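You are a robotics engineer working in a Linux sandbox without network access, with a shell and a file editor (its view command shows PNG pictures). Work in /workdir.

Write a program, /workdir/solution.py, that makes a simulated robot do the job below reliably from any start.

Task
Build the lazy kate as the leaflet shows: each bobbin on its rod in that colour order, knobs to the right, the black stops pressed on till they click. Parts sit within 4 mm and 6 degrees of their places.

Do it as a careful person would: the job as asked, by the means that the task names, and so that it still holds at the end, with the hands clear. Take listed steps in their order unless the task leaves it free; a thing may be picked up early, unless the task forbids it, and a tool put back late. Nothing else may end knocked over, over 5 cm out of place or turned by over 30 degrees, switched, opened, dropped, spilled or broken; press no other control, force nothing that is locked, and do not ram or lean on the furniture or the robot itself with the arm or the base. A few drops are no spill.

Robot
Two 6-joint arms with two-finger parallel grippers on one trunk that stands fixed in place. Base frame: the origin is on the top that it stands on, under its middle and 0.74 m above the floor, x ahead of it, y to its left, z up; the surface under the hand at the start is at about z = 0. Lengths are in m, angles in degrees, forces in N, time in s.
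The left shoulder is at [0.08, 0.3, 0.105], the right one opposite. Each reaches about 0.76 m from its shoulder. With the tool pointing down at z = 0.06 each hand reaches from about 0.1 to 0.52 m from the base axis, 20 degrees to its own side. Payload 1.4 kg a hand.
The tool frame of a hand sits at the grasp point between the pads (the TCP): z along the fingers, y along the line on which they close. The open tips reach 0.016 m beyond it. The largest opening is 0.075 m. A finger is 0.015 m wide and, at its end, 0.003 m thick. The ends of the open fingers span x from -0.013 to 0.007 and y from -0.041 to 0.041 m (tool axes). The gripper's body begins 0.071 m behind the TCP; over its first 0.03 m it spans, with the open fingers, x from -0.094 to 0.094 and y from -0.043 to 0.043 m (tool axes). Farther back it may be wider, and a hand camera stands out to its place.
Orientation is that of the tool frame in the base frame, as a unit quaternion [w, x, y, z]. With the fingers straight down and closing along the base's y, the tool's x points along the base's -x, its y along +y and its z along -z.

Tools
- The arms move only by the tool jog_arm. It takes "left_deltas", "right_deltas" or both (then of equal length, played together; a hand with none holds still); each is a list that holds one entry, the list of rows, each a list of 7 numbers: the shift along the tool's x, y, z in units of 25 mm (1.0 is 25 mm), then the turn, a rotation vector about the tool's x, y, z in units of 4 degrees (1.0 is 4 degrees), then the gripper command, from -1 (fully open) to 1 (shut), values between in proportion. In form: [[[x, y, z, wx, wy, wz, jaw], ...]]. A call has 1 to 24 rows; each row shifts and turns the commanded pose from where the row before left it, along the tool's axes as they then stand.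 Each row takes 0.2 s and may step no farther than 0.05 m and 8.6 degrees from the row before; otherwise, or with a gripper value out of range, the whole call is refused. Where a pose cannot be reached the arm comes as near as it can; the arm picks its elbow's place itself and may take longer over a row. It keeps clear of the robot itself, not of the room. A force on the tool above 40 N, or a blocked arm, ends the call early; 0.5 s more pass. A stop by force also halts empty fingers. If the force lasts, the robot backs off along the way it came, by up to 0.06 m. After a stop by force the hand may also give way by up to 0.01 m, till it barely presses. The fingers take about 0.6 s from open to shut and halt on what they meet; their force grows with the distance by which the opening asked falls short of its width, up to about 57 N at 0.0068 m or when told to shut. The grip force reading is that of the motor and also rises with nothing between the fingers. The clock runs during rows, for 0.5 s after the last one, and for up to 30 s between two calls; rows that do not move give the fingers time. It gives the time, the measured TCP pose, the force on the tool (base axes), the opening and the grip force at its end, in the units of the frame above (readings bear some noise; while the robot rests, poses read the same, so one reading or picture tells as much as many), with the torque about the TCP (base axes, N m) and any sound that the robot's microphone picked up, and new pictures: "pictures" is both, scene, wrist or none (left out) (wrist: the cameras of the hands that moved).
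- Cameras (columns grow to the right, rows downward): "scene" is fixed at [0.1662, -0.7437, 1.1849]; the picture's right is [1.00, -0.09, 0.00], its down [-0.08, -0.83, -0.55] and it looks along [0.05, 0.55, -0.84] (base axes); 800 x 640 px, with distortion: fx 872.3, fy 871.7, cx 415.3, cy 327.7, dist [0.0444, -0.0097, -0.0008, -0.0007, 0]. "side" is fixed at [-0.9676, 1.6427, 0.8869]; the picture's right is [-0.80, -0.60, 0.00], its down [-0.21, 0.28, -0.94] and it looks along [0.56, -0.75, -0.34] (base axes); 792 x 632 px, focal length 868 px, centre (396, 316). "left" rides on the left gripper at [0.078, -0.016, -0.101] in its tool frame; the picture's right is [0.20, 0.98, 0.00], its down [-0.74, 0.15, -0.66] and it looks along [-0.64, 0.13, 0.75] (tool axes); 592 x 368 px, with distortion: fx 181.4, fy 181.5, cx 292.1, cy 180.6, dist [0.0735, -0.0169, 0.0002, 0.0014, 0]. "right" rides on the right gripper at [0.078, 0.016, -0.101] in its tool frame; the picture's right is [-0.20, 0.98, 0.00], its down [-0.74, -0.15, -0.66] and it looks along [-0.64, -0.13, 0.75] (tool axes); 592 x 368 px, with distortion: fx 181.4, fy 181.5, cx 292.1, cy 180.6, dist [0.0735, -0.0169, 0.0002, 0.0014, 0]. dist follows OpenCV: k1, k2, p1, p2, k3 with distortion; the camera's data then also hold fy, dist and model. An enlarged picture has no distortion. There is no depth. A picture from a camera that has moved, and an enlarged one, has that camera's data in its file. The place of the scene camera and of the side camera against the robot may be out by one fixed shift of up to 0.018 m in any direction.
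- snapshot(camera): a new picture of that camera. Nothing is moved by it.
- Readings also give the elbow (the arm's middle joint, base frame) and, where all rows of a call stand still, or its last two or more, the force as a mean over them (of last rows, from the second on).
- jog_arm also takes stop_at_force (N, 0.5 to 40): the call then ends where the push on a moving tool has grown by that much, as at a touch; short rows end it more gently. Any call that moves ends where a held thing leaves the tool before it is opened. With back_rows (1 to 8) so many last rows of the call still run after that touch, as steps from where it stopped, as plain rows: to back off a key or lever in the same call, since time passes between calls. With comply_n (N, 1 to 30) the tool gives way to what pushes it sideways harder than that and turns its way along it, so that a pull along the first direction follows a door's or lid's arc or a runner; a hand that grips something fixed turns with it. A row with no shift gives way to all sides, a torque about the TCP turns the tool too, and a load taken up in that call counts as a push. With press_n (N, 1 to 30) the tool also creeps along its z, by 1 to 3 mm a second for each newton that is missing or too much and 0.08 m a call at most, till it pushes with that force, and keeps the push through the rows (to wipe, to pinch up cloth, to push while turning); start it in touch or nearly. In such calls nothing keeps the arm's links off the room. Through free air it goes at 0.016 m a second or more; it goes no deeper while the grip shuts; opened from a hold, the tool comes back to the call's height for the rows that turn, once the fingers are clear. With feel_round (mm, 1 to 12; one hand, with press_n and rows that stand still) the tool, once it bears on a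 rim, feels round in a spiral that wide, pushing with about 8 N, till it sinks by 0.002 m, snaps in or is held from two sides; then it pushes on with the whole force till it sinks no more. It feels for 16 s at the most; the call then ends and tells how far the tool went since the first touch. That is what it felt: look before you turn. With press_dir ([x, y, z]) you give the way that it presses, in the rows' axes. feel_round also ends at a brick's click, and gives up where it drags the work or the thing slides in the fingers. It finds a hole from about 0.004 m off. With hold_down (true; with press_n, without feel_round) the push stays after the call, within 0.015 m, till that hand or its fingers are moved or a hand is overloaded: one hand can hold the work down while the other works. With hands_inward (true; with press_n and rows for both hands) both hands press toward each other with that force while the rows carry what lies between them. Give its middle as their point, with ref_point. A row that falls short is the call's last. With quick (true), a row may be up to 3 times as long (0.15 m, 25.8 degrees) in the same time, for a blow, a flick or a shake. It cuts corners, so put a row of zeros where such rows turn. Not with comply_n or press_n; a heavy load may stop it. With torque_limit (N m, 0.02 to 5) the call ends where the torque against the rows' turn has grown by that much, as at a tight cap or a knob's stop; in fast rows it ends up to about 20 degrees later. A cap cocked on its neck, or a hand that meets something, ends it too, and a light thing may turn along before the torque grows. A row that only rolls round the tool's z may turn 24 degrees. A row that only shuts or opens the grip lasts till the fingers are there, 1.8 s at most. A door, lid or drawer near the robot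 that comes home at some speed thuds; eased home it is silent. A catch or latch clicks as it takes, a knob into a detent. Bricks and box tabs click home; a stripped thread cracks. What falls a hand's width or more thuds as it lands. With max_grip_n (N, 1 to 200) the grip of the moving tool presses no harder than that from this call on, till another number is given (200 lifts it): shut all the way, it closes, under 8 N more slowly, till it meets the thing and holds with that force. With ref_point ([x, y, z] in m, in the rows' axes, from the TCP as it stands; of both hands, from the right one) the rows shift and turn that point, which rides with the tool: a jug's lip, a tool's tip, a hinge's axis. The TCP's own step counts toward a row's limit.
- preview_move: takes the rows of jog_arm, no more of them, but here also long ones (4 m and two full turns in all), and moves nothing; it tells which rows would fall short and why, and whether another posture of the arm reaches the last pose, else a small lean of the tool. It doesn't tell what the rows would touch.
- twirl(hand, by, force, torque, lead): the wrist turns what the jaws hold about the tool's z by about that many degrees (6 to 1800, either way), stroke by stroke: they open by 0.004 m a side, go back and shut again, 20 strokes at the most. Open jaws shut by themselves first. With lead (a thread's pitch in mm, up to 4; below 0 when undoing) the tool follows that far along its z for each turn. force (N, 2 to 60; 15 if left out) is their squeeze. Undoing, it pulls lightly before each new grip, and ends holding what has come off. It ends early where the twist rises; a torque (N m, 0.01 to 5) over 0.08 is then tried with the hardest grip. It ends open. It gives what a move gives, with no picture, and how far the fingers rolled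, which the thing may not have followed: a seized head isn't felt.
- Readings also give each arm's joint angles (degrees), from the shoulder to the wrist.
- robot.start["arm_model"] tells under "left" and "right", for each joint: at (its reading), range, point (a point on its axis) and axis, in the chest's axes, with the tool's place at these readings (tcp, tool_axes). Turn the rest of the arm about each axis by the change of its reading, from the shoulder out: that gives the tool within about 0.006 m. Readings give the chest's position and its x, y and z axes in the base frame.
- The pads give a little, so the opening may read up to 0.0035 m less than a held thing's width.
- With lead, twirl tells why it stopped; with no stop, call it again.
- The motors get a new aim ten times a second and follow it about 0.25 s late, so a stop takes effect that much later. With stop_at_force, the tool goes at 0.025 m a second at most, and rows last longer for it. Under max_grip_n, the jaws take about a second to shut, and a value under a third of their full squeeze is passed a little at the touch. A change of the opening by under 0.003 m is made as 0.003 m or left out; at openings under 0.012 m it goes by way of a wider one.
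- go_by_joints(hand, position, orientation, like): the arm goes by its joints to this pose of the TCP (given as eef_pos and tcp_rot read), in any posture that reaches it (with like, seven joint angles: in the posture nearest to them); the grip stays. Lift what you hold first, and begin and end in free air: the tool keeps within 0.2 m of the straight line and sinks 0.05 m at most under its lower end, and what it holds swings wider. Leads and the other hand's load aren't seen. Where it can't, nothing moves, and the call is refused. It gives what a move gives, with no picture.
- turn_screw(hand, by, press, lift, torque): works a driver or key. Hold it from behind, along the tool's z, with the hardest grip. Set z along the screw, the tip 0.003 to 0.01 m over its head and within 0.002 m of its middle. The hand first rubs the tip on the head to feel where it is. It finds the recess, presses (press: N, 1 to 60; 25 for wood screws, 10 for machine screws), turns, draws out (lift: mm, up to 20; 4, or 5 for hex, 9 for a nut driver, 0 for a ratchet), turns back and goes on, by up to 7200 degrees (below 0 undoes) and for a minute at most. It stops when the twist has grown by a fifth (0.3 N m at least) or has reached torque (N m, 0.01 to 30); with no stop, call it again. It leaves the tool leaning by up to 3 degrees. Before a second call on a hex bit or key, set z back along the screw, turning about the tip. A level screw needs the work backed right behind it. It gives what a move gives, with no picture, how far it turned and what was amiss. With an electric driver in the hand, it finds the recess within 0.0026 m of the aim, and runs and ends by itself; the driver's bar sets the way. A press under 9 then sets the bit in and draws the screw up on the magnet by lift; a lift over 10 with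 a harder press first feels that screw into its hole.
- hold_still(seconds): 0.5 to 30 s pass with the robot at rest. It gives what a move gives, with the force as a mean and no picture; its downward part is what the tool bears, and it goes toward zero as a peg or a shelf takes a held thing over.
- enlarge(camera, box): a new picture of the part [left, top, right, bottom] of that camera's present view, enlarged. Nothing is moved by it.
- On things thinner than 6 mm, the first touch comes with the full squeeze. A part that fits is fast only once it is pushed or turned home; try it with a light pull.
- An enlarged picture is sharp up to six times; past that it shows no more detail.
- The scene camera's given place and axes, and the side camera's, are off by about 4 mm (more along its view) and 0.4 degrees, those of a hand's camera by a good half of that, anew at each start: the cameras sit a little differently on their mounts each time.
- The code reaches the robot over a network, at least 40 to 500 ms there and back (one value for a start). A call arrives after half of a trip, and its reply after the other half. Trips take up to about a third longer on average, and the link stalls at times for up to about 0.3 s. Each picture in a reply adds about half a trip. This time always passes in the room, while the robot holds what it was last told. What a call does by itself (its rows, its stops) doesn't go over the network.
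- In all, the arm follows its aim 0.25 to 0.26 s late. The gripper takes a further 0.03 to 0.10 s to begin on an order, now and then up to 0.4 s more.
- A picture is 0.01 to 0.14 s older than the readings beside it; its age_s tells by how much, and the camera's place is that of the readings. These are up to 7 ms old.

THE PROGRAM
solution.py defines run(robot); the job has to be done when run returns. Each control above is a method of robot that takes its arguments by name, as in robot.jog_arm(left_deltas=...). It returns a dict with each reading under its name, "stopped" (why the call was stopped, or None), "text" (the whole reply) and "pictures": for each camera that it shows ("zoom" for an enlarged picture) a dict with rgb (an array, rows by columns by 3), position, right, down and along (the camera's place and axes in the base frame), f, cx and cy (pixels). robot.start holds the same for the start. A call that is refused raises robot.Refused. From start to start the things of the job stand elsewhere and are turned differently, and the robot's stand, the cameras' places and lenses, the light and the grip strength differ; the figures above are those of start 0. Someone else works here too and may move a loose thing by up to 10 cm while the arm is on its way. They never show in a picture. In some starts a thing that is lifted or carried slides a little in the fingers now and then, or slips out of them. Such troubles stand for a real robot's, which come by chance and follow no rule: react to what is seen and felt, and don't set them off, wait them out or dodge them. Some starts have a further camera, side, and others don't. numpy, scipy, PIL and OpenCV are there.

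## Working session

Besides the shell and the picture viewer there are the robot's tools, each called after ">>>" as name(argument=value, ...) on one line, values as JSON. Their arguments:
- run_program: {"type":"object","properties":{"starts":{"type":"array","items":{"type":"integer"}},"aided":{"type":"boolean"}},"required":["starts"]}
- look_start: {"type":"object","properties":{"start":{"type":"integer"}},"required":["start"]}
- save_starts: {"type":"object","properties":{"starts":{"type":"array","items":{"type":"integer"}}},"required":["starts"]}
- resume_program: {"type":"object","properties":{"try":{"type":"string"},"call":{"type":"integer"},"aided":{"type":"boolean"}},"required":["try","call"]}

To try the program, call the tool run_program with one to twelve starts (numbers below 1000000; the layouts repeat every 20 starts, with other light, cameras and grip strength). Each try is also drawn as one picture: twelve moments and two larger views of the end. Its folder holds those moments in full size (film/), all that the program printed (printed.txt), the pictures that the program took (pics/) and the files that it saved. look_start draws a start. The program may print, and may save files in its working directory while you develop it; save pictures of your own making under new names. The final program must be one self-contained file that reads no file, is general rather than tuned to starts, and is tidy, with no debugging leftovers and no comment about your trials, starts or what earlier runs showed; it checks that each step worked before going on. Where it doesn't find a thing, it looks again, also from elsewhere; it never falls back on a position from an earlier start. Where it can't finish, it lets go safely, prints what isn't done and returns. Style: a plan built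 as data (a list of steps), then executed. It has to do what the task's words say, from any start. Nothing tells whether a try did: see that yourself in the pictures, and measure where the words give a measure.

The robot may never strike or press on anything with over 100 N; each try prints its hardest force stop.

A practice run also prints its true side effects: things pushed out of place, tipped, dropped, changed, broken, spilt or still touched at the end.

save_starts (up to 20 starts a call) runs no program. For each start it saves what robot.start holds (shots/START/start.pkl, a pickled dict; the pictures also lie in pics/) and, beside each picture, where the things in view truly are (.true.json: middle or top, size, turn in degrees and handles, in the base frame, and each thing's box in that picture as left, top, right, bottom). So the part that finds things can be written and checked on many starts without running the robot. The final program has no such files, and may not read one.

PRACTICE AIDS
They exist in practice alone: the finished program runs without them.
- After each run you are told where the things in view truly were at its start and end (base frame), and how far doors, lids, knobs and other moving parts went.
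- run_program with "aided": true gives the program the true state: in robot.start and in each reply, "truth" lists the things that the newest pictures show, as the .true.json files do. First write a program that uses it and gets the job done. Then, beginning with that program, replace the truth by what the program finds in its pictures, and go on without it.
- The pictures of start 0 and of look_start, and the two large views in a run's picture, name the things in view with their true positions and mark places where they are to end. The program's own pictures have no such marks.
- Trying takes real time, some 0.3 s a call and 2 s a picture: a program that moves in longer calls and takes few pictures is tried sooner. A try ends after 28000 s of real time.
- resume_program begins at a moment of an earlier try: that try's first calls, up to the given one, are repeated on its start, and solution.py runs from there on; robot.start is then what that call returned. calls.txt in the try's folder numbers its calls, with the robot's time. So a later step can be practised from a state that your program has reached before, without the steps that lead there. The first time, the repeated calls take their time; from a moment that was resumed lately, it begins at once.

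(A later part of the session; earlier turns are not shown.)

```bash
cd /workdir && ls && wc -l src/*.py && cat build.py && cat src/g_handling.py
```

```text
__pycache__
build.py
cal1.py
cal2.py
cal3.py
cal4.py
cams.pkl
common.py
dev.py
dev2.py
dims.json
exp_lib.py
f1.txt
f2.txt
fake.py
hook.py
kin0.py
lg.sh
misses.py
off.py
pics
resume.txt
runs
sh2.py
shares.py
sheet.py
shots
skimage_free.py
solution.py
src
src_v1
src_v14
src_v15
start0
stats.sh
t1.py
t10.py
t2.py
t3.py
t4.py
t5.py
t6.py
t7.py
t8.py
t9.py
truth_all.txt
view
x1.py
x2.py
x3.py
x4.py
x5.py
x6.py
  114 src/a_geometry.py
  141 src/b_shapes.py
  109 src/c_parts.py
  351 src/d_vision.py
  295 src/e_arms.py
  125 src/f_kit.py
  304 src/g_handling.py
  344 src/h_job.py
 1783 total
import sys,glob,re
src=''.join(open(f).read() for f in sorted(glob.glob('/workdir/src/*.py')))
if len(sys.argv)>1: src+=open('/workdir/hook.py').read()+open(sys.argv[1]).read()
else: src=''.join(l for l in src.splitlines(True) if not re.match(r'\s*log\(',l) and not l.rstrip().endswith('# dev'))
open('/workdir/solution.py','w').write(src); compile(src,'solution.py','exec')


# ---------------------------------------------------------------- finding and handling the parts

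class Handler(Rig):
    def __init__(self, robot):
        super().__init__(robot)
        self.tray = self.world.add(Node("tray", shift(330, 0, 0), tray_shape()), spread(0, 0))
        self.world.add(Scenery("surroundings", np.eye(4), surroundings_shape(), self.tray))
        self.parts = {name: self.world.add(Part(name, *entry, self.tray), spread(0, 0)) for name, entry in KIT.items()}
        self.base = self.parts["base"]
        for part in self.parts.values():
            part.base = self.base
        self.things = [self.tray, *self.parts.values()]
        self.views, self.support = [], Support()

    def on_base(self, *points):
        return apply(self.base.T, np.array(points) * MM)

    def around(self, x, y, z, size):
        """The corners of a box on the base."""
        return self.on_base(*((x, y, z) + SIGNS * size / 2))

    def stir_base(self, mm):
        self.world.loosen(self.base, spread((mm, mm, 0), (0, 0, mm / 2)))

    def look(self, *shots, fingers=False):
        """Take pictures and correct the world by them; the base may have been pushed, and a held part may have slid."""
        self.views = [self.picture(*shot) for shot in shots]
        self.support = self.world.fit(self.views, self.things + self.hands * fingers)
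        self.refit(self.base, spread((5, 5, 0), (0, 0, 2.5)), enough=0.5)
        if self.support.share(self.base, max) < 0.3:
            self.follow_base()
        for hand in self.hands:
            if hand.held:
                part, slide = hand.held, spread((5, 0.3, 5), (0.5, 4, 0.5))
                self.refit(part, slide, hand.T)
                self.refit(part, slide, hand.T, 0.55, [shift(z=-drop) @ hand.T @ turn(Y, swing) @ part.local
                                                       for drop, swing in SLIDES])
                part.astray = self.support.share(part, max) < 0.38
                if part.astray:
                    raise Setback(f"the {part.name} isn't seen where the fingers should have it")

    def follow_base(self):
        """Search for the base round its last place; if it shows clearly elsewhere, the step has to begin anew."""
        self.views.append(self.picture(self.scene, self.base.T[:3, 3], 2))
        built = [self.base] + [part for part in self.parts.values() if part.parent is self.base]
        places = self.world.search(self.views[-1], built, 120, 3, range(-40, 41, 4), 3)
        if self.refit(self.base, spread((3, 3, 0), (0, 0, 3)), guesses=[T for _, T in places]):
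            raise Setback("the base has been moved")

    def refit(self, part, deviation, frame=None, enough=0.75, guesses=None):
        """Where the last pictures bear a part out poorly, try whether it fits them clearly better nearby."""
        if not self.support.share(part) < enough:
            return False
        best = kept = self.world.memento()
        needed = self.support.score(part, 0.3) + 3
        for guess in guesses or [part.T]:
            part.local = inv(part.parent.T) @ guess
            self.world.loosen(part, deviation, frame)
            support = self.world.fit(self.views, [part])
            if support.score(part) > needed and support.share(part) > 0.4:
                log("REFIT", part.name, self.support.counts[part], support.counts[part], tw(inv(kept[0][self.world.nodes.index(part)]) @ part.local))
                best, needed, self.support.counts[part] = self.world.memento(), support.score(part), support.counts[part]
            self.world.restore(kept)
        self.world.restore(best)
        return best is not kept

    def check(self, *parts):
        """Make sure, by the last pictures, that these parts are in their seats."""
        for part in parts:
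            self.refit(part, spread(4, 3))
            miss = np.abs(part.miss())
            log("check", part.name, part.miss(), self.support.counts[part])
            if np.any(np.r_[miss[:3], miss[3:].max()] > part.kind.play) or self.support.share(part, max) < 0.25:
                raise Setback(f"the {part.name} isn't seen in its place")

    def rating(self, hand, poses, ignore=(), opening=None, room=4):
        """How far inside the joints' ranges and how free of other things the hand is at these poses."""
        slack = min(hand.slack(T) for T in poses)
        if slack < 2:
            return slack - 100
        free = min(self.clearance(hand, T, ignore, opening, room) for T in poses)
        return min(slack, 12) + 6 * (free - room)

    def choose(self, hand, poses):
        """The first of these poses that suits the hand, or else the least bad."""
        return max(enumerate(poses), key=lambda pair: self.rating(hand, [pair[1]], room=14) - 0.3 * pair[0])[1]

    def watch_from(self, hand, places, points, work):
        """Send the free hand to the place, of these on the base, that best shows the points while the other is at `work`."""
        def merit(rank):
            with hand.supposed_at(poses[rank]):
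                view = 25 * self.in_sight(hand.camera, points) + self.elbow_room()
            return self.rating(hand, [poses[rank]], room=12) + view - 0.3 * rank

        hand.asked_opening = 5
        poses = [hand.feasible(self.base.T @ place, 5) for place in places]
        with (self.left if hand is self.right else self.right).supposed_at(work):
            best = max(range(len(poses)), key=merit)
        if np.any(np.greater(gap(hand.T, poses[best]), (8, 4))):
            self.travel(hand, poses[best])

    def lookouts(self, hand, middle):
        """Views of the place round a point: the scene camera's, then the hand's from either side above it."""
        yield self.picture(self.scene, middle, 2)
        for aside in (70, -70):
            with suppress(Unreachable):
                self.travel(hand, self.choose(hand, [pose((*middle[:2], 0)) @ shift(-lean * 2, aside, 135) @ aim(0, 0, lean)
                                                     for lean in (15, 25, 5, 35)]))
            yield self.picture(hand.camera)

    def likenesses(self, view, part, reach, step):
        """The two likeliest free places, within reach of the part's last one, where a view shows something like it."""
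        last, found, places = part.local, [], []
        starts = [part.resting(floor) for floor in (MAT_TOP, MAT_TOP + 20)]
        starts.append(pose((*part.T[:2, 3], part.cradle[2, 3]), starts[0][:3, :3]))
        yaws = np.arange(0, 360 if part.kind in (ROD, STOP) else 180, 6 if part.kind in (ROD, BOARD) else 15)
        for start in starts:
            part.local = inv(part.parent.T) @ start
            found += self.world.only(self.tray, part).search(view, [part], reach, step, yaws, 12)
        part.local = last
        for _, T in sorted(found, key=lambda pair: -pair[0]):
            if len(places) < 2 and self.fits_in(part, T) and all(np.any(np.greater(gap(T, P), (5 * step, 90))) for P in places):
                places.append(T)
        log("search", part.name, view.camera.name, [(T[:3, 3] / MM, round(np.arctan2(-T[0, 1], T[1, 1]) / DEG)) for T in places])
        return places

    def whereabouts(self, hand, part):
        """Suppose the part, in turn, where it was last known and at the places where pictures show its like."""
        parent, last = part.parent, part.local
        yield
        for view in self.lookouts(hand, (parent.T @ last)[:3, 3]):
            self.world.put(part, parent, last, spread(3, 3))
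            for T in self.likenesses(view, part, 150, 3):
                self.world.put(part, self.tray, inv(self.tray.T) @ T, spread((4, 4, 2), (2, 0.1, 4)))
                yield
        self.world.put(part, parent, last, spread(3, 3))

    def fits_in(self, part, T):
        """Whether the part at this pose would rest on something and not lie inside anything."""
        skin, middle = (min(thing.shape.distance(points, thing.T, 5 * MM) for thing in self.things if thing is not part) / MM
                        for points in (apply(T, part.shape.skin), apply(T, [part.shape.solids[0][1]])))
        return -4.5 < skin < 2.7 and middle > 0

    def plan_grasp(self, hand, part, stations):
        """The grasp, and the part's turns for picking and placing it, that suit both ends of the way."""
        opening, start = part.kind.width + 14, part.upright()
        ignore = [part, *self.hands, self.left.links, self.right.links]
        ends = [[self.base.T @ part.seat @ station for station in stations], [start, start @ shift(z=part.kind.headroom)]]
        best = (-np.inf,)
        for order, grasp in enumerate(part.kind.grasps):
            choice = []
            for frames, room in zip(ends, (2, 3)):
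                top = (-np.inf,)
                for rank, symmetry in enumerate(part.kind.turns):
                    cost = np.linalg.norm(rotvec(symmetry)) / (20 * DEG)
                    if top[0] < 12 - cost:
                        poses = [frame @ symmetry @ grasp for frame in frames]
                        top = max(top, (self.rating(hand, poses, ignore, opening, room) - cost, rank))
                choice.append(top)
            score = choice[0][0] + choice[1][0] - order
            best = max(best, (score, order, choice[1][1], choice[0][1]))
            if score > 22 - order:
                break
        if best[0] < -60:
            raise Unreachable(f"the {part.name} can't be reached")
        return part.kind.grasps[best[1]], part.kind.turns[best[2]], part.kind.turns[best[3]]

    def approach(self, hand, part, stations):
        """Bring the open fingers above the part, anew if it lies far from where it was supposed; tell whether it shows there."""
        for _ in range(3):
            part.grasp, picking, part.placing = self.plan_grasp(hand, part, stations)
            hand.asked_opening, supposed = part.kind.width + 14, part.upright()
            self.travel(hand, supposed @ picking @ shift(z=part.kind.headroom) @ part.grasp)
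            self.world.loosen(part, spread((1, 1, 0.3), (0.3, 0.1, 1)))
            self.look((hand.camera,), (hand.camera, part.corners(6), 4))
            self.refit(part, spread((6, 6, 0.5), (0.5, 0.1, 6)))
            if self.support.share(part) < 0.6 and not part.lodged():
                self.refit(part, spread((2, 2, 2), (2, 0.1, 5)), guesses=self.likenesses(self.views[-1], part, 18, 1.5))
            log("approach", part.name, self.support.counts[part])
            if np.all(np.less(gap(part.upright(), supposed), (9, 7))):
                part.local = inv(part.parent.T) @ part.upright() @ picking
                return self.support.share(part) > 0.5
        return False

    def grasp(self, hand, part, stations):
        """Find the part and shut the fingers on it."""
        for _ in self.whereabouts(hand, part):
            with suppress(Unreachable):
                if self.approach(hand, part, stations):
                    break
        else:
            raise Setback(f"the {part.name} isn't to be found within reach")
        if not part.lodged():
            part.lay = inv(self.tray.T) @ part.T
        self.move({hand: [part.T @ shift(z=height) @ part.grasp for height in (part.kind.headroom, 8, 1)]}, 8)
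        self.settle(hand, part.T @ part.grasp, 1.3, 1)
        self.grip(hand, 0)
        if not hand.grips(part):
            raise Setback(f"the fingers missed the {part.name}")
        self.world.hand_over(part, hand)
        self.world.loosen(part, spread(0.8, 1.2))
        hand.held = part

    def fetch(self, hand, part, stations):
        """Get the part well into the fingers and off its place; one that has slid far in them is taken anew."""
        if hand.held is part and part.round and part.askew():
            self.put_back(hand)
        if hand.held is part:
            return
        self.grasp(hand, part, stations)
        self.move({hand: [hand.feasible(shift(z=26) @ hand.T, 1)]}, 7)
        self.look((hand.camera, part.corners(12), 3))
        if not part.round and part.askew():
            self.put_back(hand)
            raise Setback(f"the {part.name} slid in the fingers")

    def put_back(self, hand):
        """Set the held part down where it was picked up."""
        part = hand.held
        poses = [self.tray.T @ part.lay @ symmetry @ inv(part.local) for symmetry in part.kind.turns]
        goal = hand.feasible(max(poses, key=lambda T: self.rating(hand, [shift(z=8) @ T, shift(z=30) @ T])
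                                 - gap(T, hand.T)[1] / 20), 2)
        if gap(hand.T, goal)[0] > 30:
            self.travel(hand, hand.feasible(shift(z=26) @ goal, 1))
        self.move({hand: [shift(z=1.5) @ goal]}, 4)
        self.settle(hand, shift(z=1) @ goal, 1.3, 1.5)
        self.release(hand, spread(0, 0))
        self.world.put(part, self.tray, part.lay, spread((1.5, 3, 0.5), (1, 0.1, 2)))

    def release(self, hand, deviation):
        """Open the fingers, leaving the part to the base, and draw them up off it."""
        part, hand.held = hand.held, None
        self.world.hand_over(part, self.base)
        self.world.loosen(part, deviation)
        away = shift(*(part.T[:3, 2] * part.kind.headroom)) @ hand.T
        self.grip(hand, part.kind.width + 12)
        self.move({hand: [hand.feasible(away, 1)]}, 10)

    def holding(self, part, offset=np.eye(4)):
        """The pose of the hand at which the part that it holds is offset so from its seat."""
        return self.base.T @ part.seat @ offset @ part.placing @ inv(part.local)

    def line_up(self, part, offset, shots, point=np.eye(4), mm=0.9, degrees=0.6):
        """Look and correct till a point of the held part is where it belongs at this offset from its seat."""
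        def miss():
            return np.array(gap(part.T @ point, self.holding(part, offset) @ part.local @ point))

        hand = part.parent
        for attempt in range(4):
            self.world.loosen(part, spread(0.15, 0.15))
            self.look(*shots())
            seen = miss()
            if part.round and part.askew() and seen[0] > 8:
                raise Setback(f"the {part.name} has slid in the fingers")
            self.settle(hand, self.holding(part, offset), mm, degrees, part.local @ point)
            log("line up", part.name, seen, miss(), self.support.counts[part])
            if np.all(seen < (4, 2.5)) and np.all(miss() < (1.5 * mm + 0.3 * attempt, 2 * degrees + 0.3 * attempt)):
                return
        raise Setback(f"the {part.name} couldn't be lined up")

    def bear_down(self, part, newtons):
        """Press the held part onto its seat, and ease off."""
        hand = part.parent
        self.move({hand: [hand.pushing(self.holding(part), -newtons * Z, part.T[:3, 3])] * 3}, 4)
        self.move({hand: [hand.T]}, 6)

    def recover(self):
        """After a setback: suppose what has left the fingers where it will have come to rest; set down what lies amiss in them."""
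        for hand in self.hands:
            part = hand.held
            if part and not hand.grips(part):
                hand.held = None
                log("LOST", part.name, hand.T[:3, 3] / MM, part.lodged())
                self.world.hand_over(part, self.base)
                self.world.loosen(part, spread(2, 2))
                if not part.lodged():
                    fallen = inv(self.tray.T) @ part.resting(MAT_TOP)
                    self.world.put(part, self.tray, part.lay if gap(fallen, part.lay)[0] < 25 else fallen, spread((3, 3, 1), 2))
                self.grip(hand, part.kind.width + 14)
            elif part and part.astray and not part.lodged():
                self.put_back(hand)
            elif not part and hand.asked_opening == 0:
                self.grip(hand, min(hand.opening + 14, FULL_OPENING))

    def let_go(self):
        """Leave each held part in its seat, or else where it was picked up."""
        for hand in self.hands:
            with suppress(*self.troubles):
                self.recover()
                if hand.held and not hand.held.lodged():
                    self.put_back(hand)
            with suppress(*self.troubles):
                if hand.held:
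                    self.lower(hand)
                    self.release(hand, spread(2, 2))

    def lower(self, hand):
        """Bring the held part straight down till it almost touches what is below it."""
        goal = hand.T
        while not hand.held.lodged() and self.clearance(hand, shift(z=-2) @ goal) > 0.5:
            goal = shift(z=-2) @ goal
        self.move({hand: [goal]}, 5)
```

```bash
cd /workdir && cat src/h_job.py
```

```text
# ---------------------------------------------------------------- the steps

class Job(Handler):
    def find_kit(self):
        """Find the tray in a picture, then learn from close looks at the base how the hands truly lie."""
        guides = [self.tray, self.base] + [part for part in self.parts.values() if part.kind is BOBBIN]
        unknown = self.world.memento()
        for view in chain([self.lenses[self.scene]], self.lookouts(self.left, self.tray.T[:3, 3])):
            for _, T in self.world.search(view, guides, 180, 5, (-8, -4, 0, 4, 8), 1):
                self.world.put(self.tray, None, T, spread((6, 6, 0.3), (0.05, 0.05, 2)))
            for part in self.parts.values():
                self.world.loosen(part, spread((0.7, 0.7, 0.15), (0.05, 0.05, 0.3)))
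            support = self.world.fit([view], self.things)
            log("kit", view.camera.name, [support.counts[g] for g in guides])
            if support.share(self.tray) > 0.7:
                break
            self.world.restore(unknown)
        else:
            raise Setback("the kit isn't to be seen")
        self.look((self.left.camera,), (self.right.camera,))
        for hand, other, y in ((self.right, self.left, 260), (self.left, self.right, -260)):
            hand.asked_opening = 30
            self.travel(other, self.choose(other, [self.base.T @ shift(0, y, 115) @ aim(0, 0, lean) for lean in (10, 20, 30)]))
            self.travel(hand, self.choose(hand, [self.base.T @ shift(0, np.sign(y) * -20, 75) @ aim(0, 0, lean)
                                                 for lean in (0, 10, 20, 30)]))
            self.look((hand.camera,), (other.camera,))
            self.look((hand.camera, hand.T[:3, 3], 1.8), fingers=True)

    def stand_board(self, board):
        """Dip one corner into the slot, draw it to the slot's wall and end, then swing the board down."""
        def tipped(x, y, depth, pitch, roll):
            return shift(x - 100, y, 12 - depth - 31) @ turn(Y, -pitch) @ turn(X, roll) @ shift(100, 0, 31)

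        def shots():
            slot = self.around(SLOT_X, slot_y, 38, (220, 0, 75))
            return (left.camera, slot, 1.7), (right.camera, slot, 2.5)

        def look_again():
            self.world.loosen(board, spread(0.5, 1))
            self.stir_base(1)
            self.look(*shots())

        left, right = self.hands
        self.fetch(left, board, [tipped(4, -2, -30, 7, -5), np.eye(4)])
        corner = inv(board.placing) @ shift(-100, 0, -31)
        slot_y = board.seat[1, 3] / MM
        self.watch_from(right, [shift(20, slot_y - away, 95) @ aim(yaw, lean, 15) for away in (180, 205, 230)
                                for yaw, lean in ((50, 15), (35, 10), (20, 0))],
                        self.around(SLOT_X, slot_y - 9, 30, (200, 0, 30)), self.holding(board))
        self.travel(left, self.holding(board, tipped(4, -2, -20, 7, -5)))
        self.stir_base(0.5)
        self.look((left.camera,), (right.camera,))
        for sweep in (2, 3.5, 5):
            hover = tipped(4, -sweep, -5, 7, -5)
            self.move({left: [self.holding(board, hover)]}, 5)
            self.line_up(board, hover, shots, corner)
            self.nudge(left, [self.holding(board, tipped(*station)) for station in (
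                (4, -sweep, 3, 7, -5), (4, sweep + 1, 4, 7, -5), (4, sweep / 2, 6, 7, -2), (4, 0, 8, 6, 0))], 1.5)
            look_again()
            log("dipped", BASE_TOP - (inv(self.base.T) @ board.T @ corner)[2, 3] / MM, board.miss())
            if (inv(self.base.T) @ board.T @ corner)[2, 3] / MM < BASE_TOP - 2.5:
                break
        else:
            raise Setback(f"the {board.name} didn't find its slot")
        for newtons in (2, 4.5, 7):
            pull, point = -newtons * self.base.T[:3, 0], (board.T @ corner)[:3, 3]
            self.move({left: [left.pushing(self.holding(board, tipped(0, 0, depth, pitch, 0)), share * pull, point)
                              for depth, pitch, share in ((8, 5.5, 1), (8, 0, 1), (15, 0, 0.3))]}, 1.5)
            self.bear_down(board, 12)
            log("swung", newtons, board.miss())
            if board.miss()[2] < 3:
                break
        look_again()
        self.check(board)
        self.release(left, spread(0.3, 0.7))
        self.look(*shots())
        self.check(board)

    def from_right(self):
        """The right hand's shot of the right board."""
        return self.right.camera, self.on_base((-90, -57, 90), (115, -57, 10)), 2.5

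    def from_left(self, rod):
        """The left hand's shot of the place where a rod comes out of the left board."""
        return self.left.camera, self.around(rod.seat[0, 3] / MM, 60, 40, (100, 0, 60)), 3

    def start_rod(self, rod):
        """Put the rod's tip into its hole in the right board, aiming high: the wrist dips when the tip meets the rim."""
        def shots():
            return (left.camera, [rod.T[:3, 3], *self.on_base((x, 30, 60))], 2.5), self.from_right()

        left, right = self.hands
        x = rod.seat[0, 3] / MM
        if right.held is not rod and rod.lodged():
            self.grasp(right, rod, [drawn(-75), np.eye(4)])
        if right.held is rod and rod.tip()[1] > -65 and abs(rod.tip()[2]) < 40:
            self.move({right: [shift(*(-self.base.T[:3, 1] * (rod.tip()[1] + 72))) @ right.T]}, 4)
        if left.held:
            self.put_back(left)
        self.fetch(right, rod, [drawn(-75), np.eye(4)])
        self.watch_from(left, [shift(x - 10, -10, 105) @ aim(yaw, 0, lean) for yaw, lean in ((-20, 25), (-20, 35), (-35, 30), (-20, 15))],
                        self.around(x, -75, 66, (20, 40, 0)), self.holding(rod, drawn(-47)))
        self.travel(right, self.holding(rod, drawn(-75)))
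        self.look((left.camera,), (right.camera,))
        for aside, above in ((0, 1.8), (0, 3.8), (1.5, 2), (-1.5, 2), (0, 0)):
            offset = shift(aside, 0, above)
            self.move({right: [self.holding(rod, offset @ drawn(-61.5))]}, 5)
            self.line_up(rod, offset @ drawn(-61.5), shots, shift(y=ROD_TIP))
            self.nudge(right, [self.holding(rod, offset @ drawn(-49)), self.holding(rod, shift(z=0.5) @ drawn(-48))], 2.5)
            self.stir_base(0.5)
            self.world.loosen(rod, spread(0.2, 0.3))
            self.look(*shots())
            log("started", rod.tip(), rod.miss(), self.support.counts[rod])
            if rod.lodged():
                return
        raise Setback(f"the {rod.name} didn't enter the right board")

    def thread_bobbin(self, bobbin, rod):
        """Hold the bobbin between the boards, push the rod into it and leave it hanging there."""
        def shots():
            return (left.camera, bobbin.corners(25), 2), self.from_right(), (self.scene, bobbin.corners(40), 6)

        left, right = self.hands
        if left.held is not bobbin and bobbin.lodged() and rod.lodged() and rod.tip()[1] > -25:
            return
        if right.held is not rod or not rod.lodged() or rod.askew():
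            self.start_rod(rod)
        if rod.tip()[1] > -46:
            self.move({right: [self.holding(rod, drawn(-49))]}, 3)
            self.settle(right, self.holding(rod, drawn(-49)), 1.5, 1.5)
        self.fetch(left, bobbin, [shift(z=55), np.eye(4)])
        if not bobbin.lodged():
            self.travel(left, self.holding(bobbin, shift(z=55)))
            self.line_up(bobbin, shift(z=52), shots, mm=1.1, degrees=0.8)
            for aside in (0, -3, 3):
                self.nudge(left, [self.holding(bobbin, shift(0, aside, height)) for height in (52, 36)], 4)
                log("between", aside, bobbin.miss())
                if bobbin.miss()[2] < 41:
                    break
                self.move({left: [self.holding(bobbin, shift(0, aside, 54))]}, 5)
            else:
                raise Setback(f"the {bobbin.name} didn't go between the boards")
            self.nudge(left, [self.holding(bobbin, shift(y=aside))], 6)
        self.line_up(bobbin, np.eye(4), shots, mm=1.3, degrees=0.9)
        last = next((y for y in range(30, -15, -5) if self.clearance(right, self.holding(rod, drawn(y)), self.things) > 12), -15)
        for depth in (-25, last):
            if rod.lodged():
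                self.move({right: [self.holding(rod, drawn(depth))]}, 4)
            if rod.tip()[1] < depth - 8:
                raise Setback(f"the {rod.name} didn't enter the {bobbin.name}")
        self.stir_base(0.5)
        self.world.loosen(rod, spread(0.3, 0.5))
        self.look(*shots())
        log("threaded", depth, rod.tip(), rod.miss(), bobbin.miss(), self.support.counts[rod])
        if not rod.lodged() or rod.tip()[1] < depth - 10:
            raise Setback(f"the {rod.name} didn't enter the {bobbin.name}")
        self.check(bobbin)
        self.release(left, spread(1, 1))

    def push_home(self, bobbin, rod):
        """Steer the rod's tip, which the bobbin hides, through the left board till the knob is home."""
        def shots():
            axis = level(rod.T)
            along = apply(inv(axis), self.on_base((0, 1.5, ROD_Z))[0])[1] / MM
            self.world.put(bobbin, rod, inv(rod.T) @ axis @ shift(0, along, -1.2), spread((0.3, 1.5, 0.15), (0.15, 0, 0.3)))
            camera, points, zoom = self.from_left(rod)
            return (camera, [*points, *self.on_base((x, -57, 70))], zoom), self.from_right()

        def look_again():
            self.stir_base(1)
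            self.world.loosen(rod, spread(0.3, 0.5))
            self.look(*shots())

        left, right = self.hands
        x = rod.seat[0, 3] / MM
        if right.held is rod and rod.askew():
            self.release(right, spread(1, 2))
        if right.held is not rod:
            self.grasp(right, rod, [np.eye(4)])
        self.watch_from(left, [shift(x, 125, 85) @ aim(-90, -lean, roll) for lean, roll in ((35, 0), (35, 15), (25, 0), (35, -15))],
                        self.around(x, 60, ROD_Z, (16, 0, 16)), self.holding(rod))
        for aside, above in ((0, 0.4), (0, 2), (1.5, 0.4), (-1.5, 0.4), (0, -1)):
            if rod.tip()[1] > 53:
                break
            self.move({right: [self.holding(rod, drawn(39, aside, above))]}, 4)
            self.world.loosen(rod, spread(0.3, 0.7))
            self.line_up(rod, drawn(39, aside, above), shots, shift(y=ROD_TIP), 1.1, 1)
            self.nudge(right, [self.holding(rod, drawn(58, aside, above))], 2.5)
            look_again()
            log("second hole", rod.tip(), self.support.counts[rod])
        if rod.tip()[1] <= 53:
            raise Setback(f"the {rod.name} didn't enter the left board")
        self.move({right: [self.holding(rod, shift(y=4))]}, 3)
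        look_again()
        self.check(rod, bobbin)
        self.move({right: [right.T]})
        self.release(right, spread(0.5, 0.7))
        self.world.hand_over(bobbin, self.base)

    def press_stop(self, stop, rod):
        """Hold the rod by its knob and press the stop onto its tip till it clicks."""
        def shots():
            return [self.from_left(rod)]

        left, right = self.hands
        if not stop.clicked:
            if right.held is not rod:
                self.grasp(right, rod, [np.eye(4)])
                self.stir_base(1)
            if left.held is not stop and stop.lodged():
                self.grasp(left, stop, [np.eye(4)])
            if not stop.lodged():
                self.fetch(left, stop, [shift(y=35), np.eye(4)])
                self.travel(left, self.holding(stop, shift(y=35)))
                self.look((left.camera,), *shots())
                self.move({left: [self.holding(stop, shift(y=18))]}, 5)
                self.line_up(stop, shift(y=18), shots)
            self.nudge(left, [self.holding(stop, shift(y=2))], 2)
            self.world.loosen(stop, spread(0.3, 0.7))
            self.stir_base(1)
            self.look(*shots())
            log("on tip", stop.miss(), rod.miss(), self.support.counts[stop])
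            if stop.miss()[1] - rod.miss()[1] < 10:
                self.squeeze(stop, rod)
        if not stop.clicked:
            self.move({left: [self.holding(stop, shift(y=30))]}, 4)
            raise Setback(f"the {stop.name} didn't click")
        for hand in self.hands:
            if hand.held:
                self.release(hand, spread(0.7, 0.7))
        self.stir_base(1.5)
        self.look(*shots(), (right.camera, rod.corners(20), 3))
        self.check(stop, rod)

    def squeeze(self, stop, rod):
        """Push the stop and the rod against each other, harder and harder till the click, and ease off."""
        places = {self.left: self.holding(stop, shift(y=2)), self.right: self.holding(rod)}
        for newtons in range(8, 29, 4):
            paths = {hand: [hand.pushing(places[hand], sign * newtons * self.base.T[:3, 1], hand.held.T[:3, 3])] * 2
                     for hand, sign in zip(self.hands, (-1, 1))}
            if stop.clicked or not self.move(paths, 6):
                break
        self.move({self.left: [self.holding(stop)], self.right: [self.holding(rod)]}, 10)

    def plant_post(self, post):
        """Lower the post into its hole, lifting and aiming anew where it meets the rim."""
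        def shots():
            return [(hand.camera, self.around(POST_X, 0, 40, (50, 50, 80)), 4) for hand in self.hands]

        left, right = self.hands
        rim = BASE_TOP - POST_FLOOR
        self.fetch(left, post, [shift(z=rim + 18), np.eye(4)])
        self.watch_from(right, [shift(x, -225, 75) @ aim(yaw, 25, lean) for lean in (0, 15) for x, yaw in ((-110, 80), (-100, 60), (-90, 45))],
                        self.around(POST_X, -8, 25, (20, 0, 26)), self.holding(post))
        self.travel(left, self.holding(post, shift(z=rim + 18)))
        self.look((left.camera,), (right.camera,))
        for x, y in ((0, 0), (0, 0), (0, 1), (0, -1), (1, 0), (-1, 0)):
            self.move({left: [self.holding(post, shift(x, y, rim + 4))]}, 5)
            self.world.loosen(post, spread(0.5, 0.7))
            self.line_up(post, shift(x, y, rim + 2.5), shots, mm=0.7)
            self.nudge(left, [self.holding(post, shift(x, y, rim - 7))], 1.5)
            log("dipped", post.miss())
            if post.miss()[2] < rim - 3.5:
                break
        else:
            raise Setback("the post didn't find its hole")
        self.move({left: [self.holding(post, shift(z=-1))]}, 2)
        self.bear_down(post, 8)
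        self.stir_base(1)
        self.world.loosen(post, spread(1, 1))
        self.look(*shots())
        self.check(post)
        self.release(left, spread(0.5, 1))
        self.look(*shots())
        self.check(post)

    def stand_clear(self):
        """Take the hands off to the sides, from where they see the whole kate."""
        for hand, other, side in ((self.left, self.right, 1), (self.right, self.left, -1)):
            self.watch_from(hand, [shift(-30, side * 205, 110) @ aim(-side * yaw, -side * 15, lean)
                                   for yaw in (70, 50, 30) for lean in (0, 15, 25)],
                            self.around(-10, side * 35, 55, (200, 70, 20)), other.T)

    def look_over(self):
        """With the hands clear, see that every part is still in its seat."""
        self.stand_clear()
        self.stir_base(1)
        self.look(*((hand.camera, self.around(0, 0, 40, (250, 170, 100)), 3) for hand in self.hands))
        self.check(*self.parts.values())

    def carry_out(self, step):
        """Try a step till it works; gives what stood in its way if it never does."""
        for _ in range(ATTEMPTS):
            try:
                self.recover()
                step.action(self, *(self.parts[name] for name in step.parts))
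                return None
            except self.troubles as setback:
                trouble = setback
                log("SETBACK", step.label, setback)
                print(f"{step.label}: {setback}")
        return trouble

    def give_up(self):
        self.let_go()
        with suppress(*self.troubles):
            self.stand_clear()


# ---------------------------------------------------------------- the plan

ATTEMPTS = 5
Step = namedtuple("Step", "label action parts")
PLAN = [
    Step("find the kit", Job.find_kit, []),
    Step("stand the right board in its slot", Job.stand_board, ["right board"]),
    Step("stand the left board in its slot", Job.stand_board, ["left board"]),
    Step("start the far rod", Job.start_rod, ["far rod"]),
    Step("thread the teal bobbin", Job.thread_bobbin, ["teal bobbin", "far rod"]),
    Step("push the far rod home", Job.push_home, ["teal bobbin", "far rod"]),
    Step("start the middle rod", Job.start_rod, ["middle rod"]),
    Step("thread the yellow bobbin", Job.thread_bobbin, ["yellow bobbin", "middle rod"]),
    Step("push the middle rod home", Job.push_home, ["yellow bobbin", "middle rod"]),
    Step("start the near rod", Job.start_rod, ["near rod"]),
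    Step("thread the red bobbin", Job.thread_bobbin, ["red bobbin", "near rod"]),
    Step("push the near rod home", Job.push_home, ["red bobbin", "near rod"]),
    Step("press the far stop on", Job.press_stop, ["far stop", "far rod"]),
    Step("press the middle stop on", Job.press_stop, ["middle stop", "middle rod"]),
    Step("press the near stop on", Job.press_stop, ["near stop", "near rod"]),
    Step("plant the guide post", Job.plant_post, ["post"]),
    Step("look the kate over", Job.look_over, []),
]


def run(robot):
    job = Job(robot)
    for number, step in enumerate(PLAN):
        if job.carry_out(step):
            job.give_up()
            print("Not done: " + "; ".join(left.label for left in PLAN[number:]) + ".")
            return
    print("The lazy kate is built.")
```

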